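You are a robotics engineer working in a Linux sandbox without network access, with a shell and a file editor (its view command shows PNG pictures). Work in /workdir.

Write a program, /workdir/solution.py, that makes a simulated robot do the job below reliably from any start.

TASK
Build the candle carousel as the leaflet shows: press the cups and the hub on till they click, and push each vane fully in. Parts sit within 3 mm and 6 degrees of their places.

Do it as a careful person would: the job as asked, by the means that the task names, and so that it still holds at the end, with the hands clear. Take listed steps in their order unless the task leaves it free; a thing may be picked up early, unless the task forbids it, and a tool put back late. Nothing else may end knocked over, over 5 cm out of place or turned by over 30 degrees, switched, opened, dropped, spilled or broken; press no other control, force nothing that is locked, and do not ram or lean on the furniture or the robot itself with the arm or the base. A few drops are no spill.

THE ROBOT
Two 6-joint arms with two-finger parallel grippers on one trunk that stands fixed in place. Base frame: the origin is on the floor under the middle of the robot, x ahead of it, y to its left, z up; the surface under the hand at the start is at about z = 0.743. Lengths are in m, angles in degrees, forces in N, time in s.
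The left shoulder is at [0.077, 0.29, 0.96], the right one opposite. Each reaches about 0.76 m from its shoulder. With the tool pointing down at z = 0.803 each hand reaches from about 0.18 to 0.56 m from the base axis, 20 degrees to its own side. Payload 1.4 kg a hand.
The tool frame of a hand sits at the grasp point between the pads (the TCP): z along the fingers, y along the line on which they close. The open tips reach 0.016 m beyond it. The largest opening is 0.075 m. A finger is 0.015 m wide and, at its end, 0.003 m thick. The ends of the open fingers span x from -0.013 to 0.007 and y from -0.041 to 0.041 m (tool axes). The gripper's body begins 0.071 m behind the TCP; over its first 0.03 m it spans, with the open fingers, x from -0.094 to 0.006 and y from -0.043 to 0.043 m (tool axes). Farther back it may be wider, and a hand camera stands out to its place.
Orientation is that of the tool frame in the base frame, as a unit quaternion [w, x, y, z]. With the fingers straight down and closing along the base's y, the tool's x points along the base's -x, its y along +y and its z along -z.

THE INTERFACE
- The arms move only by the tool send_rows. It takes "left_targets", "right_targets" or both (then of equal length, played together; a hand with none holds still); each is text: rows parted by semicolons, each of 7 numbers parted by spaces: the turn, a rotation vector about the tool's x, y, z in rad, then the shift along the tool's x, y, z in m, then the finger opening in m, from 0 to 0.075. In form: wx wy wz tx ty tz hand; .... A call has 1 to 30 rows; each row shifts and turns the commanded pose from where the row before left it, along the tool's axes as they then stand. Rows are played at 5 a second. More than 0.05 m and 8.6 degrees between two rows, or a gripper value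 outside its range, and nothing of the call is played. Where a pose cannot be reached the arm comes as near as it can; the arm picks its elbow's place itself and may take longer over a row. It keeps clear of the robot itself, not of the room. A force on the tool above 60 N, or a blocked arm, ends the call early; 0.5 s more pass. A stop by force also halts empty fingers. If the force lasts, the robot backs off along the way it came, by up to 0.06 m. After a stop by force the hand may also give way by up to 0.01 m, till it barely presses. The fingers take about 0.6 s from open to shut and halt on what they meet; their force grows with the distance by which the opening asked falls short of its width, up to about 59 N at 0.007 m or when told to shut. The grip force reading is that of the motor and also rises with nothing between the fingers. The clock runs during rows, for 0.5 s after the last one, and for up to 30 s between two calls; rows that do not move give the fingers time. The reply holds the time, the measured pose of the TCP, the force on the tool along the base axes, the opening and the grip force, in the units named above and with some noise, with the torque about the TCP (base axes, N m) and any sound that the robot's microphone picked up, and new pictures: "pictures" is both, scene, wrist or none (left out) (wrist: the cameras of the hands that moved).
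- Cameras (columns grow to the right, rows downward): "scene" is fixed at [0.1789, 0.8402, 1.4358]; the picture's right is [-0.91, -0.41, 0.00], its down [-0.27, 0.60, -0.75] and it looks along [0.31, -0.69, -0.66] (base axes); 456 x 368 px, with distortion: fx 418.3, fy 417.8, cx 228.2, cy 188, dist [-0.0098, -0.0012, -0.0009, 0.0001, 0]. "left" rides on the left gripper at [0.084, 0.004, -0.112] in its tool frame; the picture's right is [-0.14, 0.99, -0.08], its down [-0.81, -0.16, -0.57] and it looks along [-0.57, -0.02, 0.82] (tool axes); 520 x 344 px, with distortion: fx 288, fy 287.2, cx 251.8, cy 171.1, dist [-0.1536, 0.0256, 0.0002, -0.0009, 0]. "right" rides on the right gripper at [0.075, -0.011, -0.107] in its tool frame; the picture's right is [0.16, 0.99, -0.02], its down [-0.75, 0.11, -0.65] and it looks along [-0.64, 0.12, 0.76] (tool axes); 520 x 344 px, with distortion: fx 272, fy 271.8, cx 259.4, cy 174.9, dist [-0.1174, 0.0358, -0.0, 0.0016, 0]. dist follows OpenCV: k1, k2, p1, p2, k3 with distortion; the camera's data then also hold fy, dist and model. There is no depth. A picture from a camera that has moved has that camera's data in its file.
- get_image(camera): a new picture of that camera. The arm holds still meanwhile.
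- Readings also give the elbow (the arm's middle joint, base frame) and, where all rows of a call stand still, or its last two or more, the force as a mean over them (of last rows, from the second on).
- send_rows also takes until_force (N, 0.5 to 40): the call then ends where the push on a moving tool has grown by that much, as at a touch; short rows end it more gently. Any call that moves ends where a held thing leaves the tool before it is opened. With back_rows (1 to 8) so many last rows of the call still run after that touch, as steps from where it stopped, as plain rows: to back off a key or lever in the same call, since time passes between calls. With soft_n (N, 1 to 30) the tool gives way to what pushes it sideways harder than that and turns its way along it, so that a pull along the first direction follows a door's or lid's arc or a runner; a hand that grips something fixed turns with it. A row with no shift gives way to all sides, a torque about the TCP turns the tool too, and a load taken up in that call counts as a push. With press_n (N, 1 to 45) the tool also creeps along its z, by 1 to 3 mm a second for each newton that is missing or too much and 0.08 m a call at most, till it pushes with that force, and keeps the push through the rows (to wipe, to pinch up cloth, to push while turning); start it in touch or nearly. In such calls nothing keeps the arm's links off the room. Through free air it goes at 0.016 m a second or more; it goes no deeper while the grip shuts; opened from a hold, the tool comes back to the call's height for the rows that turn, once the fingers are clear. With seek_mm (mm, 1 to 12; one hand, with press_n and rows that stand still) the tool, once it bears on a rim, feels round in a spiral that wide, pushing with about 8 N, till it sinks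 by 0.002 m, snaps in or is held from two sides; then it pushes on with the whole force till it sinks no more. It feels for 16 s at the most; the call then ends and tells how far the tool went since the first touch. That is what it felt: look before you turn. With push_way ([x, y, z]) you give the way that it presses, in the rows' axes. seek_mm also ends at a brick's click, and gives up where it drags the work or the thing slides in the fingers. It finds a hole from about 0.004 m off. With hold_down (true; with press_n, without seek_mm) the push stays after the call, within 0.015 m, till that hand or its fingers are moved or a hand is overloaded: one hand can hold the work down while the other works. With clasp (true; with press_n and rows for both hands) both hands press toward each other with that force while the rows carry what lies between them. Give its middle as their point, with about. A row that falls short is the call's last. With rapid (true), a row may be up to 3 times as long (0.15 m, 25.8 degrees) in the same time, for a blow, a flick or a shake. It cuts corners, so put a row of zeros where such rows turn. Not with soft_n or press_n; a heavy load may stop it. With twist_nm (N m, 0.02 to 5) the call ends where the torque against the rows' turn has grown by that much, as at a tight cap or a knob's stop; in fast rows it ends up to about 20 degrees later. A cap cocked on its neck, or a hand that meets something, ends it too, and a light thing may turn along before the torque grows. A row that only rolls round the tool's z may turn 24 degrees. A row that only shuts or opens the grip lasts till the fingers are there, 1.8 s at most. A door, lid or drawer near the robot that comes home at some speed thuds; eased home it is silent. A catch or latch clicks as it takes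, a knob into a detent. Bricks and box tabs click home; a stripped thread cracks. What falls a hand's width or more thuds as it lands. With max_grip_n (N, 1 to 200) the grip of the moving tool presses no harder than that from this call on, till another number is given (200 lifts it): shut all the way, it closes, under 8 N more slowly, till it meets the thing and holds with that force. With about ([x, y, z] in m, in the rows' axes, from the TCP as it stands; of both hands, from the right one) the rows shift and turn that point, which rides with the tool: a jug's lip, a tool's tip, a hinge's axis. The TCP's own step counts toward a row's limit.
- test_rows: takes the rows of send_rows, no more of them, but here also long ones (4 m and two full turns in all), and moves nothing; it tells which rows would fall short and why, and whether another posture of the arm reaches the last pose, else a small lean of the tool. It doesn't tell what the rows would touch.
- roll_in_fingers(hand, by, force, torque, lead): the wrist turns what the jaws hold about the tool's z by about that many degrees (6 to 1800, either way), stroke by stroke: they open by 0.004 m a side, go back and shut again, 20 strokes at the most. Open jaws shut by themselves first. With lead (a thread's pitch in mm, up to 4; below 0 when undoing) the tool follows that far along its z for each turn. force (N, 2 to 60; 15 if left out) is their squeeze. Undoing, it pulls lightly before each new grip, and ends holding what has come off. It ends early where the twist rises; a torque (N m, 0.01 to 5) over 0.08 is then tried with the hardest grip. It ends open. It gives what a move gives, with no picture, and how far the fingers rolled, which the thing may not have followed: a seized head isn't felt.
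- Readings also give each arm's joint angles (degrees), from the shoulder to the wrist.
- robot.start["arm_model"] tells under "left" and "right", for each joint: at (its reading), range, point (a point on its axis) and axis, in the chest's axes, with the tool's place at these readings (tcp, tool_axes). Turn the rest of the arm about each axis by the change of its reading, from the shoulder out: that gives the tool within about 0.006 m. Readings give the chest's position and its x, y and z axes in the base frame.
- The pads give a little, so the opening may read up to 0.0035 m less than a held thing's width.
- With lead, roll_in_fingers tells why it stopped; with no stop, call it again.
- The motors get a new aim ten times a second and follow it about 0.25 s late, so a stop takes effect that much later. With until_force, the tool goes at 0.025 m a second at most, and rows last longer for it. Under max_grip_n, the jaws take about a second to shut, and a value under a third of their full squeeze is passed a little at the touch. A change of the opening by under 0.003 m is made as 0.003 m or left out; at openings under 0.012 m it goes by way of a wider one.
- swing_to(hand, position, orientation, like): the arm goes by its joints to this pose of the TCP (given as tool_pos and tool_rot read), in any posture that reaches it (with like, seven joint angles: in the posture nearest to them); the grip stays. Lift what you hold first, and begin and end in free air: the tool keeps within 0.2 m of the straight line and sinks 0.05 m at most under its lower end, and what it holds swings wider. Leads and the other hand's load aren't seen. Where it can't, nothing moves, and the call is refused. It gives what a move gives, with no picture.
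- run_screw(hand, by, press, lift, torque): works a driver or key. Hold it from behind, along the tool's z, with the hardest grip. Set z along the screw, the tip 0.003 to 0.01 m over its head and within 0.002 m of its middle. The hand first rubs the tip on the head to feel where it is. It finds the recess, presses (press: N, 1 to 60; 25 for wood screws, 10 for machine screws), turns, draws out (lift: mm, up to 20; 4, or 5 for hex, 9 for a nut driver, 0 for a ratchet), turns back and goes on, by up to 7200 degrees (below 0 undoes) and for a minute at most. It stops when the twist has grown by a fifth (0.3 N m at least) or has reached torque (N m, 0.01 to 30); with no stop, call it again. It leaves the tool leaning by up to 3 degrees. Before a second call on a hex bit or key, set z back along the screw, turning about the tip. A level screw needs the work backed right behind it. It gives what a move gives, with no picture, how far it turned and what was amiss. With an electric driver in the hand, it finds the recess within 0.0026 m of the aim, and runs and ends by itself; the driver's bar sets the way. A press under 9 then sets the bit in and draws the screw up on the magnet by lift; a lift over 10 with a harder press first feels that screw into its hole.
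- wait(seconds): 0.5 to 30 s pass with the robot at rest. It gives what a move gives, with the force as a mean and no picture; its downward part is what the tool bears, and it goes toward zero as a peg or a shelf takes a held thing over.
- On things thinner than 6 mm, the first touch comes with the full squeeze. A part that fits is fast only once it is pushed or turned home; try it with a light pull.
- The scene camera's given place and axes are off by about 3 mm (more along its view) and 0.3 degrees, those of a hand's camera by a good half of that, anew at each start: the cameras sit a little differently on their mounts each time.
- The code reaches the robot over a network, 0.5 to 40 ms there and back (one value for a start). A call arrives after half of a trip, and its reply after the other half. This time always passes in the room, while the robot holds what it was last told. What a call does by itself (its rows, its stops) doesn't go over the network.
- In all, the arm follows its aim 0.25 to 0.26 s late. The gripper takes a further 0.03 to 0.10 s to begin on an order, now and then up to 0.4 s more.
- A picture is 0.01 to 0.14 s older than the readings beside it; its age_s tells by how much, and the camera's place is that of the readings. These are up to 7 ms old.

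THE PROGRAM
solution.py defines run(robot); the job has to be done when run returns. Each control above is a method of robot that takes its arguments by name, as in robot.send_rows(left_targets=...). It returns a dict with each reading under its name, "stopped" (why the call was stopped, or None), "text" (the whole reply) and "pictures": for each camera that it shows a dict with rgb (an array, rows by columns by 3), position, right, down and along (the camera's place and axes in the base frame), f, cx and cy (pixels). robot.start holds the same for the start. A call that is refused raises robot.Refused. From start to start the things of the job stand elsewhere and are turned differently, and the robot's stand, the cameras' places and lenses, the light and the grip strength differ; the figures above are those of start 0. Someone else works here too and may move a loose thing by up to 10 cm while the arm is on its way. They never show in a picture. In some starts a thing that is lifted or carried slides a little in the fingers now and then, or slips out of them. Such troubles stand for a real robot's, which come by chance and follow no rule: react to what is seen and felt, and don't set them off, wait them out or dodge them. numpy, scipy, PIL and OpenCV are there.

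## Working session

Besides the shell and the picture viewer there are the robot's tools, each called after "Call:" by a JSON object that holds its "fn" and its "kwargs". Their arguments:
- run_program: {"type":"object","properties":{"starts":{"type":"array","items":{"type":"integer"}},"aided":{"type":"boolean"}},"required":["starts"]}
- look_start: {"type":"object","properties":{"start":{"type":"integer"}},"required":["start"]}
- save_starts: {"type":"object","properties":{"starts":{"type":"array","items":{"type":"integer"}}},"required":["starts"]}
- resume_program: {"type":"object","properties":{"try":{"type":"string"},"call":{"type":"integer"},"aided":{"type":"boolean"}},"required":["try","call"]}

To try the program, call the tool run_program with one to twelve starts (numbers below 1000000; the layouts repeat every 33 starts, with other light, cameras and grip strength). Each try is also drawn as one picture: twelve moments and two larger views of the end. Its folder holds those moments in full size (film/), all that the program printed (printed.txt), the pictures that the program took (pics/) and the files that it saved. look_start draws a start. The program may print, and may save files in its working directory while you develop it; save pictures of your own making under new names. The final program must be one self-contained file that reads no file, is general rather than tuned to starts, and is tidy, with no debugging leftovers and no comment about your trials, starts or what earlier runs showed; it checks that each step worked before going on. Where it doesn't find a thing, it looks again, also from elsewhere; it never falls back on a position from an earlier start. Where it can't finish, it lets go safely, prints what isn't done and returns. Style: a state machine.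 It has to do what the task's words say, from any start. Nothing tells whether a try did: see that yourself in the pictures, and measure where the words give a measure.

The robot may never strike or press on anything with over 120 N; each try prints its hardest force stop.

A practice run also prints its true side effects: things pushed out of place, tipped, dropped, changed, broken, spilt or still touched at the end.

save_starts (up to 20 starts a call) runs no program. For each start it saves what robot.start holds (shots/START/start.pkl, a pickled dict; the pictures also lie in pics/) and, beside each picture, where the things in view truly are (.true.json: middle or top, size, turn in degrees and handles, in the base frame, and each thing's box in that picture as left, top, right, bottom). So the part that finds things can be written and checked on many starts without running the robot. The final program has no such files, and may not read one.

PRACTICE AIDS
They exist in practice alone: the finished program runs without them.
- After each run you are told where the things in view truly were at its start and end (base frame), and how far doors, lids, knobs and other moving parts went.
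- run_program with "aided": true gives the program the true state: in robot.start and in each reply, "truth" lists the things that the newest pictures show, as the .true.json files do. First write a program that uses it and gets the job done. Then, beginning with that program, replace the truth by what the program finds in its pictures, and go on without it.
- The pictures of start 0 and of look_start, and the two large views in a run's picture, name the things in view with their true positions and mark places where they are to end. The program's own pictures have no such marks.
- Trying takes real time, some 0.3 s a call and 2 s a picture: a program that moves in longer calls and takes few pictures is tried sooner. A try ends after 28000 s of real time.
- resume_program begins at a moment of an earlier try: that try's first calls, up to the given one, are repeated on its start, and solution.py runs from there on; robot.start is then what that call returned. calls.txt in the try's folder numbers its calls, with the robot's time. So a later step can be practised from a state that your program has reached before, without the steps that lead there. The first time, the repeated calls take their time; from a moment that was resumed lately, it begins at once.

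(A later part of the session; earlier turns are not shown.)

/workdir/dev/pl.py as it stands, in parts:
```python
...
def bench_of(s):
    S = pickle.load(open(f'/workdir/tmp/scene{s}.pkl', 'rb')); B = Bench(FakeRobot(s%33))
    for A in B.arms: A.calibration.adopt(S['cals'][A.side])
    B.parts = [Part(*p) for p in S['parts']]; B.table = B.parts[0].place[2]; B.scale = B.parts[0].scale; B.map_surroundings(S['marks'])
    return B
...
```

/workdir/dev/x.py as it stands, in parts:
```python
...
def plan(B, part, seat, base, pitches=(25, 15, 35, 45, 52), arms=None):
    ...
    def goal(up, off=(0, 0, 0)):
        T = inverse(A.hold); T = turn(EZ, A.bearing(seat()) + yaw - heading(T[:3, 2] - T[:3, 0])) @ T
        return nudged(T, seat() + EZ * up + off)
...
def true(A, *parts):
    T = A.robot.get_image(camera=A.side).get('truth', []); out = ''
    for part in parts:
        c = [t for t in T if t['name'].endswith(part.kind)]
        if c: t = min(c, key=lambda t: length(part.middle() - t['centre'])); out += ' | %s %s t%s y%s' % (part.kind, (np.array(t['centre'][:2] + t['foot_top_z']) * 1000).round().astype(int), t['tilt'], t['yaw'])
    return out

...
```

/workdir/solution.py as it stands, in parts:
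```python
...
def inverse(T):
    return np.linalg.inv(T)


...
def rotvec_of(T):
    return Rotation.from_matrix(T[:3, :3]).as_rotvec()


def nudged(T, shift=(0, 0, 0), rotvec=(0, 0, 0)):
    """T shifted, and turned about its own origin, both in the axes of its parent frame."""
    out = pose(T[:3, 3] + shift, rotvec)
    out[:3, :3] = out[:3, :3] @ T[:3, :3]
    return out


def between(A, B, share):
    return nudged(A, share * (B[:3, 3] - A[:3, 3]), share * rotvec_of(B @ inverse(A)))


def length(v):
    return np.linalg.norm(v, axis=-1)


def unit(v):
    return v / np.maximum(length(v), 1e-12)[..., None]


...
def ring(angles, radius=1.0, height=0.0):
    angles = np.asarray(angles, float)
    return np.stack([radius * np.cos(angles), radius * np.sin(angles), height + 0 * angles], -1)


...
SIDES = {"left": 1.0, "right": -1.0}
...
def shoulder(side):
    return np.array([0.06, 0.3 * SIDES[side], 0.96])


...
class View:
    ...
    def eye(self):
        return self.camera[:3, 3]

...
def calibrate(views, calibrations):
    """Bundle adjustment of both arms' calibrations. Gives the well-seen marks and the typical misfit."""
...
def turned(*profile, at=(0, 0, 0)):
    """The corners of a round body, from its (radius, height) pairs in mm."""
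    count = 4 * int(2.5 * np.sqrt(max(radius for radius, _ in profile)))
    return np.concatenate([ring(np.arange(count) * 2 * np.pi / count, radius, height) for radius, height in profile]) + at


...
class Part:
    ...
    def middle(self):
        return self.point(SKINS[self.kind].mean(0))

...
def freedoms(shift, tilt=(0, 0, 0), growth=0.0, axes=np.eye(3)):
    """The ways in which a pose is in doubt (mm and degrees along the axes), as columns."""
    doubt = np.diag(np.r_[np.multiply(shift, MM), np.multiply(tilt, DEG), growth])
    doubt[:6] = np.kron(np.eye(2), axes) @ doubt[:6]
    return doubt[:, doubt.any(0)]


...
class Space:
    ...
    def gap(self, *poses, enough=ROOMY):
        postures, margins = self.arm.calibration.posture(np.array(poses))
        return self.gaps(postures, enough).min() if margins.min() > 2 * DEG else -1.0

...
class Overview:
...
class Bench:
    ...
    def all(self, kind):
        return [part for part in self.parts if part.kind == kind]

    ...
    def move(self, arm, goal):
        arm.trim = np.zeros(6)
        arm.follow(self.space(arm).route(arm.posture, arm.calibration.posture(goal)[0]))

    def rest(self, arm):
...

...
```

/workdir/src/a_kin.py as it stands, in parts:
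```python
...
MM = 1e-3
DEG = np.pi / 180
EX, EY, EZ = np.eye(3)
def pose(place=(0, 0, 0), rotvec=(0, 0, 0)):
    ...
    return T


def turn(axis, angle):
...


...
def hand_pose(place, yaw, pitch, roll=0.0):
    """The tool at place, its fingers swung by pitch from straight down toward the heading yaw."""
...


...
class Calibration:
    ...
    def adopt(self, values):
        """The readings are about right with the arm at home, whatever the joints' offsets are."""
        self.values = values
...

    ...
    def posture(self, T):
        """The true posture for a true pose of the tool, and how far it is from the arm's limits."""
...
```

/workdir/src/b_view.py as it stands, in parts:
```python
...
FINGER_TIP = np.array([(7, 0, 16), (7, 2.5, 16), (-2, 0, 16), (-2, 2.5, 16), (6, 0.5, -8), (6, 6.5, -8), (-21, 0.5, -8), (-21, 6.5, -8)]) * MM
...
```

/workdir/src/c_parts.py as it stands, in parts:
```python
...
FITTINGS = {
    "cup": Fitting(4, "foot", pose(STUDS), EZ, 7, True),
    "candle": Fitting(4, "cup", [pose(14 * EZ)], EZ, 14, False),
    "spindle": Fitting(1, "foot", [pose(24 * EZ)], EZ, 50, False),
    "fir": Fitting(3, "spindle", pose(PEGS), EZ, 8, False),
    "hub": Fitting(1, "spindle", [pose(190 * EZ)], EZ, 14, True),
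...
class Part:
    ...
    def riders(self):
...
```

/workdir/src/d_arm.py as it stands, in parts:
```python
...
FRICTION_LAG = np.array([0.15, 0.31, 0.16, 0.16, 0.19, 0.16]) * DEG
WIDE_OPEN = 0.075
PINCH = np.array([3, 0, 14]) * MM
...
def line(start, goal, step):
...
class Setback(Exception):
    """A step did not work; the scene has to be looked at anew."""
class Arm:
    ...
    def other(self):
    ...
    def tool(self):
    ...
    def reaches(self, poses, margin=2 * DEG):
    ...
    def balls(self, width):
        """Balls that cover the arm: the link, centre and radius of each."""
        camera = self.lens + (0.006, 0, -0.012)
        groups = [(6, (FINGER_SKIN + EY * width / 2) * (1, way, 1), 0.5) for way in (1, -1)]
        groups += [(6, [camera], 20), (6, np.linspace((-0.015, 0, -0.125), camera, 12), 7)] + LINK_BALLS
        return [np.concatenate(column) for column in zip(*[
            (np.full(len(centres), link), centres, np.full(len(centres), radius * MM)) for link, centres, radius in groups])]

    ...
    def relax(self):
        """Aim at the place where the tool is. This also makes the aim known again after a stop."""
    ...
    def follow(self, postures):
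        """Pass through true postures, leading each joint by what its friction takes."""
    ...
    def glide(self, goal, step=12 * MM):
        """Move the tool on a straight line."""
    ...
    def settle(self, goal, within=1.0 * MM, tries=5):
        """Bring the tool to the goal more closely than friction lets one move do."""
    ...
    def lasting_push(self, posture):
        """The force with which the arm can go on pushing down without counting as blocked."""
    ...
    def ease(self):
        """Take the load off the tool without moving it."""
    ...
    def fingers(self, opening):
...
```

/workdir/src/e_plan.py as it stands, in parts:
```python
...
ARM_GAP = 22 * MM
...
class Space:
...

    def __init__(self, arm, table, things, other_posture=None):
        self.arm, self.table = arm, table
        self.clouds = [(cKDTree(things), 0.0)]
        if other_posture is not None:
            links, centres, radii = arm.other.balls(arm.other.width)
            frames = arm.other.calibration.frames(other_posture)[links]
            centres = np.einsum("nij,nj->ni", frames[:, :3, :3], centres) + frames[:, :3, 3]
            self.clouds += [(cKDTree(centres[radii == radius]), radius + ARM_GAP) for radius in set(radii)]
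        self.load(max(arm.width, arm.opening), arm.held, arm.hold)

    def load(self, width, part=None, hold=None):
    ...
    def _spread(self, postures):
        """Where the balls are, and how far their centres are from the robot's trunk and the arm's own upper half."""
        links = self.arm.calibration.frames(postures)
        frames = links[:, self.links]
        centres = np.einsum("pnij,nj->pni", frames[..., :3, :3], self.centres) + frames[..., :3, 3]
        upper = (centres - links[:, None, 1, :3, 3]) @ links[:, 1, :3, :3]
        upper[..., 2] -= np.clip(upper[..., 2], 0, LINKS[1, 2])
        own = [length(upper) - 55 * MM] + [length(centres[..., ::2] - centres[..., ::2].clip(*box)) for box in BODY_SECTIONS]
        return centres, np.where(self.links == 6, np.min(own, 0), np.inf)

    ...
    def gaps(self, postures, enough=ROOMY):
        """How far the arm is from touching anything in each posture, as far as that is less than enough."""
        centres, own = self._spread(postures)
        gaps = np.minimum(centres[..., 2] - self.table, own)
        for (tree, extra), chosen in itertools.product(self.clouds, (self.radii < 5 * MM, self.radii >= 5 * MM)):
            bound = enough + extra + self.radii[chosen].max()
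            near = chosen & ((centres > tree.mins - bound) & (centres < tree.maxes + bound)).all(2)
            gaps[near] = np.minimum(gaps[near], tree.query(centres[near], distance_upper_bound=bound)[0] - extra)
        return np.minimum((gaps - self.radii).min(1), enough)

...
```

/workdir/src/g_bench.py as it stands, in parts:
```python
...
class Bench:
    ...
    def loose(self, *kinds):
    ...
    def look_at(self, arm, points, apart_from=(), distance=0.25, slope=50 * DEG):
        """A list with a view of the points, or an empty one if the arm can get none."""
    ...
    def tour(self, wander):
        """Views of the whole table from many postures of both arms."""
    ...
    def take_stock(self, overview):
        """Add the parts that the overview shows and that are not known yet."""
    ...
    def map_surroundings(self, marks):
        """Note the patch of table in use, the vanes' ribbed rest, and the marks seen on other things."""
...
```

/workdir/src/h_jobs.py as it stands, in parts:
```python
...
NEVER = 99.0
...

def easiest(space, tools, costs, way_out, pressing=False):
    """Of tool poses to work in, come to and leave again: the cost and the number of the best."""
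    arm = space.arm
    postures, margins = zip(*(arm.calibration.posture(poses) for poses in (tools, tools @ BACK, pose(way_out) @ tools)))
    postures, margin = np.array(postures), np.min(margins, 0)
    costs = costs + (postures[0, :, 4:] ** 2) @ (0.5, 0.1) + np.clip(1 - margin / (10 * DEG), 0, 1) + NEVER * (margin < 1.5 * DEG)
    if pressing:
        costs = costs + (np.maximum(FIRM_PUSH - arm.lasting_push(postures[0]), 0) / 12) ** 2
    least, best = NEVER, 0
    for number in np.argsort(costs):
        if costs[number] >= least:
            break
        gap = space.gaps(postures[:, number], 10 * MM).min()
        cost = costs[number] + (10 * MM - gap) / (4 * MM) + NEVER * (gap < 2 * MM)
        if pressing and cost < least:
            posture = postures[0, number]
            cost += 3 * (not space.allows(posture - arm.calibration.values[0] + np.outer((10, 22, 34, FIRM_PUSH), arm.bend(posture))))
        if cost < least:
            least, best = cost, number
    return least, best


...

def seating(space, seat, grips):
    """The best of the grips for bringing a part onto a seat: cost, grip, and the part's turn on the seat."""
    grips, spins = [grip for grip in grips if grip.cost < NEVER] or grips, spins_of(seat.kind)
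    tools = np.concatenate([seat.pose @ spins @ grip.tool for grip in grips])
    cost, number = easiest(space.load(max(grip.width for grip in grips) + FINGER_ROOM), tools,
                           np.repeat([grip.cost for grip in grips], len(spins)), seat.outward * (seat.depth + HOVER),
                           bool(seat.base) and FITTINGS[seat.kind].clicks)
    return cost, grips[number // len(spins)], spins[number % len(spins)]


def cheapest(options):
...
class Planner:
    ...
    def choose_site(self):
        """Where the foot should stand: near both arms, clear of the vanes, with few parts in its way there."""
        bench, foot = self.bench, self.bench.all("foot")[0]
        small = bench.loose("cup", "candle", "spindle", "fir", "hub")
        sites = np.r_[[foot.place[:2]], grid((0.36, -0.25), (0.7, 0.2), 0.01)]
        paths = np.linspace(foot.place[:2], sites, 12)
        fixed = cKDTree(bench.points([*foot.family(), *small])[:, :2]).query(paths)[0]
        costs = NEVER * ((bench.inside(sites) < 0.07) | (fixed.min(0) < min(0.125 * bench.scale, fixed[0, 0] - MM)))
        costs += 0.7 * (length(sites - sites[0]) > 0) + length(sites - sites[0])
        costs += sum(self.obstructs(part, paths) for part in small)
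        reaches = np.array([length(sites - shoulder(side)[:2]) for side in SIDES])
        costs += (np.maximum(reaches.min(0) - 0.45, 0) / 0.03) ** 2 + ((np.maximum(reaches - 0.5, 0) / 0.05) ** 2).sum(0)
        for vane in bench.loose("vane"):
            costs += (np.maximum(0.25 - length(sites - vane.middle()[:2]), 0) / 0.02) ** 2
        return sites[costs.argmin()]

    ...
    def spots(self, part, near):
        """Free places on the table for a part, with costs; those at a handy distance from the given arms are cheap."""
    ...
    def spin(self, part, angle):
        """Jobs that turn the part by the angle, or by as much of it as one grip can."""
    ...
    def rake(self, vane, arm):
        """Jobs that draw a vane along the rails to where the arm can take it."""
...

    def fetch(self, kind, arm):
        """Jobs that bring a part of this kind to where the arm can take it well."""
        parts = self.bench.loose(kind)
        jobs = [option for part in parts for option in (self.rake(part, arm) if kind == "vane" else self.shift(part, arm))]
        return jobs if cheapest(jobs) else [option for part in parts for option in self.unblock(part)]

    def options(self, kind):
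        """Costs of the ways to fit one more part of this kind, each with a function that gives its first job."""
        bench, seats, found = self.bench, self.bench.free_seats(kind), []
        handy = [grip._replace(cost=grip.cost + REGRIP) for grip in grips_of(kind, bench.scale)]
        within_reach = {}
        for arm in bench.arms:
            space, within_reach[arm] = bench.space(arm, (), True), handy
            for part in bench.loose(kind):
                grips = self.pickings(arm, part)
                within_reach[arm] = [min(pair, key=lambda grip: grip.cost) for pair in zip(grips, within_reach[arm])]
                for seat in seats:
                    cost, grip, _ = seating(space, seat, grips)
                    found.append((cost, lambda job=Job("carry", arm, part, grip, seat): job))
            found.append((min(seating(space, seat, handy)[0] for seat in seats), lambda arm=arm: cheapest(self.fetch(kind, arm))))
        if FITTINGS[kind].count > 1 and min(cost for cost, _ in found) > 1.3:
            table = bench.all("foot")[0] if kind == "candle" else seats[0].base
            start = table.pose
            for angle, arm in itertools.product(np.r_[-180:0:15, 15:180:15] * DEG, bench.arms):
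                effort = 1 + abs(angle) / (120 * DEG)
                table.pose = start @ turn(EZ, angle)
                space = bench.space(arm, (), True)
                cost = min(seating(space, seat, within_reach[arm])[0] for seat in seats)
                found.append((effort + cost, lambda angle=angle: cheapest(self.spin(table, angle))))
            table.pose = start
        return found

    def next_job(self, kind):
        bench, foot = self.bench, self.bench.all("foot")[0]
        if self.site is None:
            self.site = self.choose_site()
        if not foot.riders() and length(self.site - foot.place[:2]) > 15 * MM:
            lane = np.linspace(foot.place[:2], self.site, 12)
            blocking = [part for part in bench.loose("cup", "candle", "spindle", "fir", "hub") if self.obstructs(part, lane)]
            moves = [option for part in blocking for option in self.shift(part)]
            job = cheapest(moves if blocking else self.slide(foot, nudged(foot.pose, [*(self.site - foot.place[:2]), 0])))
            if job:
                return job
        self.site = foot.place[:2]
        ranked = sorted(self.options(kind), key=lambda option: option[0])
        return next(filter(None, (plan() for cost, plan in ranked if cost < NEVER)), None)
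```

```bash
cd /workdir && python3 - <<'E'
def sub(f,a,b):
    s=open(f).read(); assert s.count(a)==1,(f,a,s.count(a)); open(f,'w').write(s.replace(a,b))
s=open('src/e_plan.py').read(); a=s.index('        self.clouds = [(cKDTree'); b=s.index('        self.load(max')
s=s[:a]+'''        voxels = np.floor(things / (7 * MM)) @ (1, 1e3, 1e6)
        self.fine, self.coarse = (cKDTree(cloud, balanced_tree=False) for cloud in (things, things[np.unique(voxels, return_index=True)[1]]))
        links, centres, radii = arm.other.balls(arm.other.width)
        frames = arm.other.calibration.frames(other_posture)[links]
        centres = np.einsum("nij,nj->ni", frames[:, :3, :3], centres) + frames[:, :3, 3]
        self.other = [(cKDTree(centres[radii == radius]), radius + ARM_GAP) for radius in set(radii)]
        self.other_box = centres.min(0) - 0.13, centres.max(0) + 0.13
'''+s[b:]
a=s.index('        for (tree, extra), chosen'); b=s.index('        return np.minimum((gaps - self.radii)')
s=s[:a]+'''        thin, close = np.broadcast_to(self.radii < 5 * MM, gaps.shape), (centres == centres.clip(*self.other_box)).all(2)
        checks = [(self.fine, 0, thin, MM), (self.coarse, MM, ~thin, 0.04)] + [(*cloud, close, 0.04) for cloud in self.other]
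        for tree, extra, chosen, largest in checks:
            if chosen.any():
                gaps[chosen] = np.minimum(gaps[chosen], tree.query(centres[chosen], distance_upper_bound=enough + extra + largest)[0] - extra)
'''+s[b:]
s=s.replace('other_posture=None','other_posture')
s=s.replace('''        frames = links[:, self.links]
        centres = np.einsum("pnij,nj->pni", frames[..., :3, :3], self.centres) + frames[..., :3, 3]
''','''        centres = np.empty((len(links), len(self.links), 3))
        for link in np.unique(self.links):
            mine = self.links == link
            centres[:, mine] = self.centres[mine] @ links[:, link, :3, :3].transpose(0, 2, 1) + links[:, None, link, :3, 3]
''')
open('src/e_plan.py','w').write(s)
sub('src/d_arm.py','camera, 12), 7)]','camera, 10), 12)]')
sub('src/h_jobs.py','''def easiest(space, tools, costs, way_out, pressing=False):''','''def easiest(space, tools, costs, way_out, pressing=False, limit=NEVER):''')
sub('src/h_jobs.py','if costs[number] >= least:','if costs[number] >= min(least, limit):')
sub('src/h_jobs.py','def seating(space, seat, grips):','def seating(space, seat, grips, limit=NEVER):')
sub('src/h_jobs.py','FITTINGS[seat.kind].clicks)','FITTINGS[seat.kind].clicks, limit)')
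sub('src/h_jobs.py','''                effort = 1 + abs(angle) / (120 * DEG)
                table.pose = start @ turn(EZ, angle)
                space = bench.space(arm, (), True)
                cost = min(seating(space, seat, within_reach[arm])[0] for seat in seats)
                found.append((effort + cost, lambda angle=angle: cheapest(self.spin(table, angle))))
''','''                effort = 1 + abs(angle) / (180 * DEG)
                limit = min(cost for cost, _ in found) - effort
                if limit > 0:
                    table.pose = start @ turn(EZ, angle)
                    space = bench.space(arm, (), True)
                    cost = min(seating(space, seat, within_reach[arm], limit)[0] for seat in seats)
                    found.append((effort + cost, lambda angle=angle: cheapest(self.spin(table, angle))))
''')
sub('src/h_jobs.py','np.r_[-180:0:15, 15:180:15] * DEG','np.outer(np.arange(15, 181, 15), (DEG, -DEG)).ravel()')
E
cd dev; export OMP_NUM_THREADS=1 OPENBLAS_NUM_THREADS=1; (timeout 570 python3 pl.py 0 5 47 46 2 8 43 44 45 48 > ../tmp/o1.txt 2>&1 & timeout 570 python3 pl.py 53 6 1 3 9 49 50 51 52 54 > ../tmp/o2.txt 2>&1; wait); cat ../tmp/o[12].txt
```

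```text
0 [0.44 0.07] n 27 55s [Lfoo29 44] Lcup21 Lcup21 Rcup21 [Rfoo29 -45] Rcup13 Lcan29 Lcan29 Lcan29 Lcan45 Rspi45 Rfir45 Lfir45 [Rspi29 -60] Rfir52:2.6 Lhub29 Lvan20 [Lhub29 30] Lvan20 [Lhub29 60] Lvan20:1.0 [Lhub29 60] Lvan20:1.2 [Lhub29 60] Lvan20:1.5 [Lhub29 60] Lvan30:1.6
5 [0.46 0.03] n 32 62s >Lcup29 >Lfir29 >Rcup29 [Lfoo52 206] Lcup21 Rcup21 Lcup21 Rcup29:1.3 Lcan29 Lcan29 Rcan29 Lcan29 Rspi37 Lfir45 Rfir45 [Rspi29 60] Lfir45:1.5 Lhub29 Lvan20 Lvan30:1.1 [Lvan30 60] [Lhub29 45] Lvan20 [Lhub29 60] [Lvan40 120] Lvan20 [Lhub29 60] [Lvan40 60] Lvan30:1.1 [Lhub29 45] [Lvan50 120] Lvan30:1.2
47 [ 0.43 -0.03] n 33 49s >Rcup29 >Rhub29 [Rfoo37 179] Rcup29 Rcup21 Rcup13 Lcup29 Lcan29 Lcan29 Rcan29 Rcan29 Rspi45 Rfir45:1.0 Lfir45:1.7 [Lspi29 45] >Rfir63:3.2 Lfir45 Rhub29 Lvan20 [Rhub29 30] Lvan20 [Lvan20 70] [Rhub29 60] Lvan20 [Rhub29 60] [Lvan35 130] Lvan20 [Rhub29 60] [Lvan25 50] Lvan20 [Rhub29 60] [Lvan40 120] Lvan20:1.3
46 [0.42 0.01] n 29 36s [Rfoo29 84] Rcup21 Lcup29 Rcup21 Rcup29:1.1 Rcan29 Rcan29 Lcan29 Lcan29 Rspi37 Rfir45 Lfir45:1.3 Rfir58:3.0 Lhub29 Lvan20 [Lhub29 45] Lvan10:1.5 [Lvan30 60] [Lhub29 45] Lvan20:1.1 [Rhub29 60] [Lvan45 130] Lvan20 [Rhub29 60] [Lvan35 60] Lvan10:2.6 [Lhub29 75] [Lvan50 130] Lvan10:3.1
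2 [ 0.45 -0.04] n 26 44s >Rfir29 [Rfoo29 96] Rcup21 Rcup21 Rcup21 Rcup21 Rcan29 Rcan29 Rcan29 Lcan29 Rspi52 Lfir45 Rfir52:1.4 [Lspi29 90] Lfir45 Rhub37 Lvan20:1.3 Lvan20:1.5 [Lvan20 130] [Rhub29 60] Lvan20:1.3 [Rhub29 75] Lvan10:1.9 [Rhub29 45] [Lvan25 40] [Lvan20 20] STUCK [array([0.48, 0.27]), array([0.54, 0.28])]
8 [0.44 0.05] n 24 46s Lcup29 Rcup21 Rcup13 Lcup29 Rcan29 Rcan29 Rcan37 Lcan25 Rspi29 Rfir45 Lfir45:1.7 [Rspi29 45] Lfir45:1.4 Lhub29 Lvan20 Lvan20 [Lhub29 60] Lvan20 [Lhub29 75] Lvan10 [Lhub29 45] Lvan20 [Lhub29 60] Lvan30:1.6
43 [0.45 0.08] n 28 49s [Rfoo29 22] Lcup29 Lcup21 Lcup21 Lcup13 Lcan29 Lcan29 Lcan29 Lcan29 Rspi45 Rfir45 [Lspi29 15] Rfir45 [Rspi29 30] Lfir45 Lhub29 Lvan20 Lvan20:2.0 [Lhub29 30] Lvan20:1.0 [Lhub29 60] Lvan20:1.3 [Lhub29 60] [Lvan30 140] Lvan20 [Lhub29 75] [Lvan30 140] Lvan30:1.1
44 [ 0.43 -0.04] n 29 42s [Rfoo29 57] Rcup29 Rcup21 Rcup21 Rcup21 Rcan29 Lcan37 Rcan29 Lcan29 Rspi29 Rfir45:1.0 Lfir45:1.7 [Lspi29 45] Lfir45 Rhub29 Lvan20 Lvan20:2.0 [Lvan25 60] [Rhub29 45] Lvan20 [Rhub29 60] [Lvan40 120] Lvan20 [Rhub29 60] [Lvan30 60] Lvan20:1.1 [Rhub29 60] [Lvan40 120] Lvan20:1.6
45 [ 0.43 -0.05] n 32 49s >Rcan29 >Lcup29 [Rfoo29 122] Rcup29 Lcup21 Rcup21 Rcup21 Lcan29 Rcan29 Rcan29 Lcan29 Rspi52 Lfir45:1.0 Rfir45:1.1 [Lspi29 90] Lfir45 Rhub29 Lvan20 [Rhub29 15] Lvan20:1.4 [Lvan25 70] [Rhub29 60] Lvan20:1.2 [Rhub29 60] [Lvan45 140] Lvan20:1.0 [Rhub29 60] [Lvan30 70] Lvan20:1.4 [Rhub29 60] [Lvan45 140] Lvan20:1.9
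48 [ 0.45 -0.08] n 27 31s [Lfoo29 67] Rcup29 Lcup21 Rcup13 Rcup21 Rcan29 Rcan29 Lcan29 Lcan58 Rspi45 Rfir45 Rfir45 [Rspi29 30] Lfir45:1.4 Rhub29 Lvan20 Lvan20:1.3 [Rhub29 60] Lvan10:1.4 [Rhub29 60] Lvan10:1.6 [Rhub29 45] [Lvan25 130] Lvan20 [Rhub29 60] [Lvan30 80] Lvan20:2.0
53 [ 0.42 -0.09] n 29 53s >Rcup29 [Rfoo29 133] Rcup21 Rcup21 Rcup21 Rcup37 Rcan29 Rcan29 Lcan29 Rcan29 Rspi45 Rfir5:1.4 [Lspi29 -15] Rfir45 [Lspi29 30] Lfir45 Rhub37 Lvan20 [Lvan30 70] Lvan30:1.3 [Lvan45 140] [Rhub29 75] Lvan20 [Rhub29 75] Lvan10:1.9 [Rhub29 45] [Lvan40 70] [Lvan50 r50] [Lvan40 30] STUCK [array([0.61, 0.18]), array([0.55, 0.18])]
6 [ 0.42 -0.07] n 31 55s >Lcup29 [Rfoo29 166] Rcup29 Rcup21 Lcup21 Rcup13 Rcan29 Lcan29 Rcan29 Rcan29 Rspi52 Rfir45:1.1 Lfir37:1.6 [Lspi29 60] Lfir45:1.0 Rhub21 Lvan20 [Rhub29 15] Lvan20:1.1 [Lvan30 60] [Rhub29 60] Lvan20 [Rhub29 60] [Lvan45 130] Lvan20 [Rhub29 60] [Lvan30 60] Lvan20:1.4 [Rhub29 60] [Lvan45 130] Lvan20:1.6
1 [0.41 0.02] n 30 81s >Rcup29 [Lfoo29 159] Rcup21 Rcup13 Rcup13 Rcup29:1.7 Lcan29 Lcan29 Rcan29 Lcan29 Rspi37 Lfir45 [Lspi29 -30] Rfir45 [Lspi29 -60] [Lspi29 -60] Rfir45 Lhub29 Lvan20 Lvan20:1.7 [Rhub29 45] Lvan20 [Lhub29 60] Lvan10:1.6 [Lhub29 60] [Lvan35 140] Lvan20 [Lhub29 60] [Lvan35 140] Lvan30:1.4
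3 [ 0.45 -0.08] n 28 38s [Lfoo29 59] Rcup21 Rcup21 Rcup13 Rcup29:1.4 Lcan29 Lcan29 Rcan29 Rcan29 Rspi29 Lfir45 Rfir5:1.6 [Rspi29 52] [Rspi29 45] Rfir45 Rhub29 Lvan20 Lvan20:1.4 [Rhub37 60] Lvan10:1.2 [Rhub37 60] Lvan10:1.4 [Rhub29 45] [Lvan30 130] Lvan20 [Rhub37 60] [Lvan35 130] Lvan20:1.4
9 [ 0.38 -0.07] n 26 35s [Rfoo29 84] Rcup21 Rcup21 Rcup13 Rcup21 Rcan29 Rcan29 Lcan29 Rcan45 Rspi29 Lfir45 Rfir52:1.0 Rfir40:2.9 Rhub21 Lvan20:1.1 Lvan20:1.3 [Lvan20 130] [Rhub29 75] Lvan20:1.0 [Rhub29 60] Lvan10:1.5 [Rhub29 60] Lvan10:1.6 [Rhub29 60] [Lvan25 50] Lvan20:2.3
49 [0.46 0.05] n 29 35s >Lcup29 [Lfoo29 52] Rcup21 Lcup29 Lcup45 [Rfoo29 -45] Rcup52:1.2 Rcan29 Lcan29 Lcan45 Rcan45 Rspi37 Lfir45 Lfir45:1.2 [Lspi29 -30] Rfir45 Lhub37:1.5 Lvan20:1.1 Lvan30:2.0 [Lhub37 90] Lvan20:1.2 [Lhub37 60] Lvan20:1.3 [Lhub37 60] [Lvan30 130] Lvan20 [Lhub37 60] [Lvan25 130] Lvan20:1.4
50 [ 0.42 -0.04] n 28 45s [Rfoo29 72] Rcup21 Rcup21 Rcup21 Lcup21 Rcan29 Lcan29 Rcan29 Lcan58 Rspi37 Rfir52 Lfir45:1.4 [Lspi29 -60] Rfir45 Rhub37 Lvan20 Lvan20:1.1 [Lvan30 60] [Rhub29 60] Lvan20:1.1 [Rhub29 75] Lvan10:2.0 [Lhub29 45] [Lvan35 120] Lvan20 [Rhub29 75] [Lvan35 120] Lvan30:1.2
51 [ 0.44 -0.04] n 29 40s [Rfoo29 68] Rcup29 Rcup21 Rcup21 Rcup21 Rcan29 Rcan29 Rcan29 Rcan37 Rspi29 Lfir45:1.2 [Lspi29 15] Lfir45 [Lspi29 -60] [Lspi29 -60] Lfir45 Rhub37 Lvan20 Lvan20:1.3 [Rhub29 60] Lvan20:1.0 [Rhub29 60] Lvan20:1.2 [Rhub29 60] [Lvan30 130] Lvan20 [Rhub29 60] [Lvan30 130] Lvan20:1.2
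52 [ 0.41 -0.08] n 18 40s [Rfoo29 31] Rcup21 Rcup21 Rcup21 Rcup13 Lcan29 Rcan29 Lcan29 Rcan29 Rspi29 Rfir45 Lfir45:1.5 [Lspi29 -60] Rfir45:1.0 Rhub21 Lvan20:1.6 Lvan20:2.1 [Lvan20 120] STUCK [array([0.44, 0.22]), array([0.5 , 0.23]), array([0.56, 0.23]), array([0.44, 0.35])]
54 [ 0.4  -0.01] n 25 40s [Rfoo29 35] Rcup21 Rcup29 Rcup21 Lcup13 Rcan29 Lcan29 Lcan29 Lcan45 Rspi29 Rfir52 Lfir45:1.1 Rfir45:2.1 Rhub29 Lvan20 Lvan30:1.2 [Lhub29 60] Lvan20 [Lhub29 60] Lvan10 [Lhub29 60] Lvan20:1.1 [Lhub29 60] [Lvan20 50] Lvan20:1.5
```

```bash
cd /workdir/dev && cat > q.py <<'E'
from pl import *
B=bench_of(52); A=B.arms[0]; A.calibration.adopt(A.calibration.USUAL)
for lean in (0,10,20,30,40):
  g=hand_pose((.053,0,-.006),np.pi,lean*DEG)@pose(-FINGER_TIP[0]); print('lean',lean)
  for r in (.44,.48,.52,.56,.60):
    hub=Part('hub',pose((.06+r,.3,.743+.214)),1.); o=[]
    for a in range(-60,76,15):
        hub.pose=pose(hub.place,EZ*(np.pi+a*DEG)); s=hub.seats[0]; T=s.pose@g
        q,m=zip(*[A.calibration.posture(X) for X in (T,T@BACK,pose(s.outward*.052)@T)]); o.append('%3d/%-3d'%(min(m)/DEG,q[0][4]/DEG) if min(m)>0 else '   .   ')
    print('  r',r,*o)
E
python3 q.py
```

```text
lean 0
  r 0.44    .       .       .       .       .      1/-34  17/-32  31/-27  41/-19  34/-9 
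  r 0.48    .       .       .       .       .       .     14/-32  30/-27  41/-19  34/-9 
  r 0.52    .       .       .       .       .       .      8/-32  26/-27  38/-19  35/-9 
  r 0.56    .       .       .       .       .       .       .     12/-26  25/-18  32/-9 
  r 0.6    .       .       .       .       .       .       .       .      8/-18  14/-9 
lean 10
  r 0.44    .       .       .       .      0/-35  18/-33  32/-28  42/-19  46/-8   29/3  
  r 0.48    .       .       .       .       .     15/-33  31/-27  42/-19  47/-8   30/3  
  r 0.52    .       .       .       .       .     10/-33  28/-27  40/-18  46/-8   31/2  
  r 0.56    .       .       .       .       .       .     16/-27  31/-18  37/-8   32/2  
  r 0.6    .       .       .       .       .       .      0/-26  14/-18  20/-8   19/2  
lean 20
  r 0.44    .       .       .       .     17/-37  33/-31  45/-22  46/-9   42/3    24/16 
  r 0.48    .       .       .       .     15/-37  33/-31  46/-21  52/-9   43/3    26/16 
  r 0.52    .       .       .       .     11/-36  31/-30  45/-21  52/-9   44/3    27/15 
  r 0.56    .       .       .       .       .     22/-30  39/-20  47/-9   45/3    28/15 
  r 0.6    .       .       .       .       .      6/-29  22/-20  29/-9   29/3    23/14 
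lean 30
  r 0.44    .       .       .     13/-43  34/-38  44/-28  39/-14  40/1    37/16   18/29 
  r 0.48    .       .       .     12/-43  34/-37  50/-27  46/-13  48/1    39/16   21/28 
  r 0.52    .       .       .      8/-42  33/-36  50/-26  54/-13  56/1    40/15   23/28 
  r 0.56    .       .       .       .     25/-36  47/-26  58/-13  58/1    42/15   24/27 
  r 0.6    .       .       .       .     10/-35  30/-25  41/-12  43/0    38/14   23/27 
lean 40
  r 0.44    .       .      4/-50  30/-47  43/-37  33/-23  31/-4   36/14   32/30   10/42 
  r 0.48    .       .      2/-50  32/-46  48/-36  40/-22  37/-4   42/13   35/29   14/41 
  r 0.52    .       .       .     31/-45  49/-35  47/-21  45/-4   50/12   37/28   17/40 
  r 0.56    .       .       .     24/-44  51/-34  56/-20  54/-4   55/12   39/27   19/39 
  r 0.6    .       .       .      8/-44  35/-34  52/-20  59/-4   56/11   40/26   19/39 
```

```bash
cd /workdir && cat > dev/ed.py <<'E'
def sub(f,a,b):
    f='/workdir/src/'+[n for n in __import__('os').listdir('/workdir/src') if n.startswith(f+'_')][0]
    s=open(f).read(); assert s.count(a)==1,(f,a,s.count(a)); open(f,'w').write(s.replace(a,b))
def cut(f,a,b,new):
    """replace from the start of a up to (not including) b; b=None: to the end"""
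    f='/workdir/src/'+[n for n in __import__('os').listdir('/workdir/src') if n.startswith(f+'_')][0]
    s=open(f).read(); assert s.count(a)==1,(f,a,s.count(a)); i=s.index(a); j=len(s) if b is None else s.index(b,i+1); open(f,'w').write(s[:i]+new+s[j:])
E
cd dev && python3 - <<'E'
from ed import *
sub('h','((np.maximum(reaches - 0.5, 0) / 0.05) ** 2)','((np.maximum(reaches - 0.52, 0) / 0.06) ** 2)')
sub('h','np.maximum(0.25 - length(sites - vane.middle()[:2]), 0) / 0.02','np.maximum(0.3 - length(sites - vane.middle()[:2]), 0) / 0.04')
sub('h','''    def fetch(self, kind, arm):
        """Jobs that bring a part of this kind to where the arm can take it well."""
        parts = self.bench.loose(kind)
        jobs = [option for part in parts for option in (self.rake(part, arm) if kind == "vane" else self.shift(part, arm))]''','''    def fetch(self, parts, arm):
        """Jobs that bring one of the parts to where the arm can take it well."""
        jobs = [option for part in parts for option in (self.rake if part.kind == "vane" else self.shift)(part, arm)]''')
sub('h','''    def options(self, kind):
        """Costs of the ways to fit one more part of this kind, each''','''    def options(self, kind, parts):
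        """Costs of the ways to fit one of these parts, each''')
sub('h','''            for part in bench.loose(kind):
                grips''','''            for part in parts:
                grips''')
sub('h','self.fetch(kind, arm)','self.fetch(parts, arm)')
cut('h','        ranked = sorted(',None,'''        groups = [bench.loose(kind)]
        if kind == "vane":
            # The row beside the carousel goes first, before fitted vanes hang over it.
            gaps = [abs((vane.middle() - foot.place) @ bench.rails[0][:3, 0]) for vane in groups[0]]
            groups.insert(0, [vane for vane, gap in zip(groups[0], gaps) if gap < min(gaps) + 0.06])
        plans = (plan for parts in groups for cost, plan in sorted(self.options(kind, parts), key=lambda option: option[0]) if cost < NEVER)
        return next(filter(None, (plan() for plan in plans)), None)
''')
E
cat > ../src/i_task.py <<'E'


# ---------------------------------------------------------------------------
# The state machine. Each state is a method that returns the next state.
# ---------------------------------------------------------------------------

PATIENCE = 10
MOST_JOBS = 90


class Builder:
    def __init__(self, robot):
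        self.bench = Bench(robot)
        self.planner = Planner(self.bench)
        self.job, self.arm, self.part = None, None, None
        self.seat, self.spin, self.watched = None, None, []
        self.setbacks, self.jobs, self.misses, self.tours = 0, 0, 0, 0
        self.last_seen = None

    def run(self):
        state = self.survey
        while state:
            try:
                state = state()
            except Setback as setback:
                print(f"Setback in '{state.__name__}': {setback}")
                self.setbacks += 1
                state = None if state == self.finish else self.recover if self.setbacks < PATIENCE else self.finish
        undone = ", ".join(f"{count} x {kind}" for kind, count in self.bench.undone().items())
        print(f"Not done. Still to be fitted: {undone}." if undone else "The carousel is built.")

    # Looking and choosing

    def survey(self):
        bench = self.bench
        views = bench.tour(8 * DEG * (self.tours > 0))
        self.tours += 1
        marks, misfit = calibrate(views, [arm.calibration for arm in bench.arms])
        if misfit > 2:
            raise Setback("the pictures do not agree")
        bench.take_stock(Overview(views))
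        if not bench.all("foot"):
            raise Setback("the foot is not to be seen")
        if bench.rails is None:
            bench.map_surroundings(marks)
        return self.choose

    def search(self):
        bench, views = self.bench, []
        known, place = len(bench.parts), np.array([*self.last_seen[:2], bench.table])
        self.last_seen = None
        for arm in sorted(bench.arms, key=lambda arm: length(place - shoulder(arm.side))):
            bench.rest(arm.other)
            arm.opening = WIDE_OPEN
            for _ in range(3):
                views += bench.look_at(arm, place, views, 0.3, 60 * DEG)
            bench.take_stock(Overview(views, place[:2] - 0.2, place[:2] + 0.2))
            if len(bench.parts) > known:
                return self.choose
        return self.survey

    def choose(self):
        bench = self.bench
        kind = next(iter(bench.undone()), None)
        self.jobs += 1
        if kind is None or self.jobs > MOST_JOBS:
            return self.finish
        if not bench.loose(kind):
            raise Setback(f"no loose {kind} is to be seen")
        self.planner.whim = min(0.3 * self.setbacks, 1.0)
        self.job = self.planner.next_job(kind)
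        if self.job is None:
            self.lose(bench.loose(kind)[0])
            raise Setback(f"no way to fit a {kind}")
        self.arm, self.part, self.misses, self.watched = self.job.arm, self.job.part, 0, []
        self.seat = self.job.goal if self.job.manner == "carry" else None
        return self.approach

    def lose(self, part):
        self.last_seen = part.middle()
        self.bench.parts.remove(part)

    # Taking a part

    def approach(self):
        bench, arm, part, grip = self.bench, self.arm, self.part, self.job.grip

        def confirm(doubt):
            if not bench.confirm(part, views, doubt):
                if not part.seat and not part.riders():
                    self.lose(part)
                raise Setback(f"the {part.kind} is not where it was")

        bench.rest(arm.other)
        arm.opening = min(grip.width + FINGER_ROOM, WIDE_OPEN)
        views = bench.look_at(arm, (part.pose @ grip.tool)[:3, 3], distance=0.22)
        if views:
            confirm(4)
        bench.move(arm, part.pose @ grip.tool @ BACK)
        views.append(arm.look())
        confirm(3)
        arm.glide(part.pose @ grip.tool @ between(np.eye(4), BACK, 0.4))
        views.append(arm.look())
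        confirm(2)
        arm.settle(part.pose @ grip.tool)
        return self.slide if self.job.manner == "rake" else self.grasp

    def grasp(self):
        arm, part = self.arm, self.part
        arm.fingers(0)
        if not -5.5 * MM < arm.width - self.job.grip.width < 4 * MM:
            raise Setback(f"the fingers did not close on the {part.kind} as they should")
        arm.held, arm.hold = part, inverse(arm.tool) @ part.pose
        return self.lift if self.job.manner == "carry" else self.slide

    def slide(self):
        arm, hold = self.arm, inverse(self.part.pose) @ self.arm.tool
        arm.follow(arm.calibration.posture(line(self.part.pose, self.job.goal, 7 * MM) @ hold)[0])
        arm.settle(self.job.goal @ hold, 2 * MM, 3)
        self.part.pose = self.job.goal
        return self.release

    def lift(self):
        arm, space = self.arm, self.bench.space(self.arm)
        inward = unit((shoulder(arm.side) - arm.tool[:3, 3]) * (1, 1, 0))
        arm.glide(nudged(arm.tool, 20 * MM * EZ), 6 * MM)
        for up, back in ((0.07, 0), (0.07, 0.03), (0.04, 0), (0.04, 0.03)):
            higher = nudged(arm.tool, up * EZ + back * inward)
            if space.gap(*line(arm.tool, higher, 0.02)) > 5 * MM:
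                arm.glide(higher)
                break
        self.check_hold([arm.look()])
        return self.carry

    def check_hold(self, views):
        """See how the part sits in the fingers; it may have slid or turned between the pads."""
        arm, part = self.arm, self.part
        if arm.width < 0.3 * self.job.grip.width:
            raise Setback(f"the {part.kind} has left the fingers")
        trials = []
        for shift, doubt in ((0, 2), (0, 6), (-18, 6), (-36, 6)):
            trial = Part(part.kind, nudged(part.pose, shift * MM * EZ), part.scale)
            ways = freedoms((doubt, 1.5, doubt), (1.5, doubt, 1.5), axes=arm.tool[:3, :3])
            score = fit({trial: ways}, views, [thing for thing in self.bench.parts + self.bench.arms if thing is not part])[0]
            trials.append((0.04 * len(trials) - score, trial))
        part.pose = cheapest(trials).pose
        arm.hold = inverse(arm.tool) @ part.pose

    # Fitting it

    def over_seat(self, out):
        """The tool's pose with the part this far out of its seat."""
        return nudged(self.seat.pose @ self.spin, out * self.seat.outward) @ inverse(self.arm.hold)

    def way_left(self):
        return (self.part.place - self.seat.pose[:3, 3]) @ self.seat.outward

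    def carry(self):
        bench, arm, part = self.bench, self.arm, self.part
        bench.rest(arm.other)
        space, grips = bench.space(arm), [self.job.grip._replace(tool=inverse(arm.hold), cost=0)]
        cost, _, self.spin = seating(space, self.seat, grips)
        if cost >= NEVER or self.misses > 3:
            ways = [(extra, spot, *seating(space, spot, grips)) for extra, spot in self.planner.spots(part, [arm])]
            self.seat, self.spin = cheapest((extra + cost, (spot, spin)) for extra, spot, cost, _, spin in ways) or (None, None)
            if not self.seat:
                raise Setback(f"no place for the {part.kind}")
        bench.move(arm, self.over_seat(self.seat.depth + HOVER))
        return self.sight if self.seat.base else self.set_down

    def set_down(self):
        self.check_hold([self.arm.look()])
        self.arm.settle(self.over_seat(10 * MM), 2 * MM)
        self.arm.glide(self.over_seat(-3 * MM), 2 * MM)
        return self.release

    def sight(self):
        bench, arm, base = self.bench, self.arm, self.seat.base
        views = [arm.look()]
        mouth = self.seat.mouth + 3 * MM * self.seat.outward + ring(range(6), 6 * MM)
        watching = bench.look_at(arm.other, mouth, views + self.watched[-1:], 0.17, 25 * DEG)
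        self.watched += watching
        views += watching
        self.check_hold(views)
        others = [thing for thing in bench.parts + bench.arms if thing is not base]
        if base.kind in ("spindle", "hub"):
            follow_turn(base, views, others)
        if fit({base: freedoms((3, 3, 2), (0, 0, 2))}, views, others, 1.5 * MM)[0] < 0.3:
            raise Setback(f"the {base.kind} is not where it was")
        return self.align

    def measure(self, doubt):
        """Fit the part and its base to the pictures of both hands. Tells how well the part shows."""
        arm, part = self.arm, self.part
        views = [arm.look()] + ([arm.other.look()] if self.watched else [])
        ways = {self.seat.base: freedoms((doubt, doubt, 1), (0, 0, doubt)), part: freedoms([doubt] * 3, [doubt] * 3)}
        score = fit(ways, views, self.bench.parts + self.bench.arms, 1.5 * MM)[1]
        arm.hold = inverse(arm.tool) @ part.pose
        return score

    def align(self):
        for clearance in (12, 5, 4, 4):
            self.arm.settle(self.over_seat(self.seat.depth + clearance * MM))
            expected = self.part.place - self.seat.mouth
            self.measure(1.5)
            if clearance < 10 and length(self.part.place - self.seat.mouth - expected) < 1.2 * MM:
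                break
        self.arm.settle(self.over_seat(self.seat.depth + 3 * MM), 0.6 * MM)
        return self.insert_vane if self.part.kind == "vane" else self.insert

    def insert(self):
        out = self.seat.depth + 3 * MM
        while out > 0 and self.way_left() < out + 3 * MM:
            out -= 2 * MM if out > self.seat.depth - 4 * MM else min(6 * MM, out)
            self.arm.glide(self.over_seat(out), 2 * MM)
        return self.press

    def press(self):
        arm, clicks = self.arm, FITTINGS[self.part.kind].clicks
        lasting, arm.sounds = arm.lasting_push(arm.posture), ""

        def home():
            return "snap" in arm.sounds or "click" in arm.sounds if clicks else self.way_left() < 2.5 * MM

        for force in (5, 12, 20, 28, 35, 42, 48, 54) if clicks else (4, 7):
            steady, before = min(force, lasting), np.inf
            while self.way_left() < before - 3 * MM:
                arm.push(self.over_seat(max(self.way_left() + GIVE * steady, 0)), [steady] * 3)
                before = self.way_left() if before < np.inf or force > 7 else self.seat.depth + 3 * MM
                at = self.over_seat(max(self.way_left() + GIVE * steady, 0))
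                if not home():
                    peak = [(steady + force) / 2, force, force, (steady + force) / 2]
                    arm.push(at, [steady] * 4 + peak + [steady] * 2, 0.3 if force > 7 else 0.15)
                    arm.push(at, [steady] * 2)
                if home():
                    break
            if home():
                break
        seated = home()
        arm.ease()
        return self.release if seated else self.back_out

    def insert_vane(self):
        for out in (self.seat.depth - 7 * MM, -3 * MM):
            self.arm.glide(self.over_seat(out), 1.5 * MM)
            self.measure(3)
            if self.way_left() > out + 5 * MM:
                return self.back_out
        self.arm.glide(self.over_seat(self.way_left() + MM))
        return self.release

    def back_out(self):
        print(f"The {self.part.kind} did not go home; trying again.")
        self.misses += 1
        self.arm.glide(nudged(self.arm.tool, (self.seat.depth + HOVER - self.way_left()) * self.seat.outward), 4 * MM)
        return self.sight if self.misses < 4 else self.carry

    def release(self):
        self.let_go(self.arm)
        return self.inspect if self.seat and self.seat.base else self.review

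    def let_go(self, arm):
        arm.held = None
        if arm.opening == 0:
            arm.fingers(arm.width + 14 * MM * (arm.width > 2 * MM))
        for share in (1, 0.6, 0.3):
            away = arm.tool @ between(np.eye(4), BACK, share)
            if arm.reaches(away, 0):
                arm.glide(away, 6 * MM)
                return

    # Checking

    def review(self):
        """See where a part has come to stand that was set down, slid or turned."""
        bench, arm, part = self.bench, self.arm, self.part
        if self.seat:
            part.pose = self.seat.pose @ self.spin
        arm.opening = WIDE_OPEN if self.job.manner == "rake" else arm.opening
        views = [arm.look()]
        views += bench.look_at(arm, part.middle(), views, 0.22, 35 * DEG)
        follow_turn(part, views, bench.parts)
        if not bench.confirm(part, views, 4) and not part.seat and not part.riders():
            self.lose(part)
            raise Setback(f"the {part.kind} is not where it was put")
        return self.choose

    def inspect(self):
        part, seat = self.part, self.seat
        part.pose = seat.pose @ self.spin
        if self.measure(2) < 0.3:
            self.lose(part)
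            raise Setback(f"the {part.kind} did not stay in its place")
        part.seat, seat.part, part.pose = seat, part, seat.pose @ self.spin
        self.setbacks = 0
        print(f"A {part.kind} is fitted.")
        return self.choose

    # Setbacks and the end

    def recover(self):
        bench = self.bench
        for arm in bench.arms:
            arm.relax()
            if arm.held and arm.width < 0.3 * self.job.grip.width:
                self.lose(arm.held)
                arm.held = None
        if self.arm and self.arm.held and self.seat:
            self.misses += 1
            near = length(self.part.place - self.seat.mouth) < self.seat.depth + 10 * MM
            return self.back_out if near and self.seat.base else self.lift
        if self.arm:
            self.let_go(self.arm)
            self.arm = None
        if self.last_seen is not None:
            return self.search
        kind = next(iter(bench.undone()), None)
        return self.choose if bench.all("foot") and bench.loose(kind) else self.survey

    def finish(self):
        for arm in self.bench.arms:
            arm.relax()
            if arm.opening == 0:
                self.let_go(arm)
        for arm in self.bench.arms:
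            self.bench.rest(arm)


def run(robot):
    Builder(robot).run()
E
sed -i 's/^WIDE_OPEN = 0.075/GIVE = 0.22 * MM\nWIDE_OPEN = 0.075/' ../src/d_arm.py
cat > hook.py <<'E'


import pickle, time, sys, traceback
np.set_printoptions(precision=1, suppress=True, linewidth=200)
OUT = open('dev.txt', 'w'); VF = open('views.pkl', 'wb'); NOW = dict(t=0, calls=0, views=0)
def say(*a): _print(*a, file=OUT, flush=True)
_print = print
def print(*a): _print(*a); say('##', *a)
def snapshot(B): return [(p.kind, p.pose, p.scale, p.seat and (B.parts.index(p.seat.base), p.seat.base.seats.index(p.seat))) for p in B.parts]
_look = Arm.look
def look(self):
    v = _look(self); v.number = NOW['views']; NOW['views'] += 1; NOW['calls'] += 1
    d = {k: x for k, x in v.__dict__.items() if k not in ('colour', 'free', 'calibration', 'rgb')}; d['side'] = self.side; d['parts'] = snapshot(NOW['B'].bench)
    d['other'] = (self.other.tool, self.other.width); pickle.dump(d, VF); VF.flush(); return v
Arm.look = look
_call = Arm._call
def call(self, name, **a):
    r = _call(self, name, **a); NOW['t'] = r['time_s']; NOW['calls'] += 1
    odd = {k: v for k, v in r.items() if k not in self.robot.start and 'mean' not in k and 'allow' not in k and k not in ('truth', 'stops so far')}
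    if odd: say('   !!', r['time_s'], odd)
    return r
Arm._call = call
_fit = fit
def fit(doubts, views, *a, **k):
    who = sys._getframe(1).f_code.co_name; before = [p.pose for p in doubts]; s = _fit(doubts, views, *a, **k)
    if who in ('confirm', 'measure', 'sight', 'check_hold') or sys._getframe(2).f_code.co_name == 'confirm':
        say('      fit', who, [v.number for v in views], *['%s %.2f %s %s' % (p.kind, x, (p.pose - b)[:3, 3] * 1000, rotvec_of(p.pose @ inverse(b)) / DEG) for p, b, x in zip(doubts, before, s)])
    return s
_push = Arm.push
def push(self, at, forces, rocking=0.0):
    _push(self, at, forces, rocking); say('      push %.0f %.1f left %.1f' % (max(forces), rocking, NOW['B'].way_left() * 1000), self.force)
Arm.push = push
_follow_turn = follow_turn
def follow_turn(part, views, others):
    b = part.pose; _follow_turn(part, views, others)
    if part.seats: say('      turn', part.kind, '%.1f' % (rotvec_of(part.pose @ inverse(b))[2] / DEG))
def wrap_state(name):
    f = getattr(Builder, name)
    def g(self):
        NOW['B'] = self; B = self.bench
        if name == 'choose':
            pickle.dump(dict(parts=snapshot(B), cals={a.side: a.calibration.values for a in B.arms}, site=self.planner.site, **{k: getattr(B, k) for k in ('clutter', 'table', 'scale', 'borders', 'rails')}), open('state_%d.pkl' % NOW['calls'], 'wb'))
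        n = f(self); x = ''
        if name == 'choose' and n == self.approach:
            j = self.job; T = j.part.pose @ j.grip.tool; G = j.goal.pose if j.manner == 'carry' else j.goal
            x = 'JOB %s %s %s %s -> %s%s pitch %.0f cost %.1f' % (j.manner, j.arm.side, j.part.kind, j.part.place * 1000, G[:3, 3] * 1000, ' turn %.0f' % (rotvec_of(G @ inverse(j.part.pose))[2] / DEG) if j.manner == 'slide' else '', np.arccos(-T[2, 2]) / DEG, j.grip.cost)
        elif name == 'grasp': x = 'width %.1f of %.1f' % (self.arm.width * 1000, self.job.grip.width * 1000)
        elif name == 'approach': x = 'miss %s' % ((inverse(self.part.pose @ self.job.grip.tool) @ self.arm.tool)[:3, 3] * 1000)
        elif name == 'lift': D = self.arm.hold @ self.job.grip.tool; x = 'hold %s %s' % ((carry(D, PINCH) - PINCH) * 1000, rotvec_of(D) / DEG)
        elif name in ('sight', 'align', 'insert', 'press', 'insert_vane'): x = rel(self)
        say(('' if name == 'choose' else '  ') + name, 't%.0f c%d' % (NOW['t'], NOW['calls']), x); return n
    g.__name__ = name; setattr(Builder, name, g)
def rel(b):
    S = b.seat.pose @ b.spin; D = inverse(S) @ b.part.pose; R = np.eye(3) if b.part.kind == 'vane' else S[:3, :3]
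    return 'rel %s %s' % (R @ D[:3, 3] * 1000, R @ rotvec_of(D) / DEG)
_measure = Builder.measure
def measure(self, *a): s = _measure(self, *a); say('    seen', rel(self)); return s
Builder.measure = measure
for name in 'survey search choose approach grasp slide lift carry set_down sight align insert press insert_vane back_out release review inspect recover finish audit'.split():
    if hasattr(Builder, name): wrap_state(name)
def resume(robot, path):
    S = pickle.load(open('/workdir/runs/' + path, 'rb')); robot.start['pictures'] = {s: robot.get_image(camera=s)['pictures'][s] for s in SIDES}; b = NOW['B'] = Builder(robot); B = b.bench
    for A in B.arms: A.calibration.adopt(S['cals'][A.side]); A.opening = A.width
    B.parts = [Part(*p[:3]) for p in S['parts']]; b.planner.site = S['site']; b.tours = 1
    for p, q in zip(B.parts, S['parts']):
        if q[3]: p.seat = B.parts[q[3][0]].seats[q[3][1]]; p.seat.part = p
    for k in ('clutter', 'table', 'scale', 'borders', 'rails'): setattr(B, k, S[k])
    survey = b.survey
    def first(): b.survey = survey; return b.choose
    b.survey = first; return b
E
cd .. && cat src/*.py dev/hook.py > solution.py && python3 -m pyflakes solution.py 2>&1 | head; ls runs/034_start43/pics | head -5; head -5 runs/034_start43/calls.txt
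```

```text
python3.13: No module named pyflakes
000_left.json
000_left.png
000_right.json
000_right.png
000_scene.json
1 0.8 s swing_to
2 5.5 s send_rows
3 6.2 s swing_to
4 9.3 s send_rows
5 10.1 s send_rows
```

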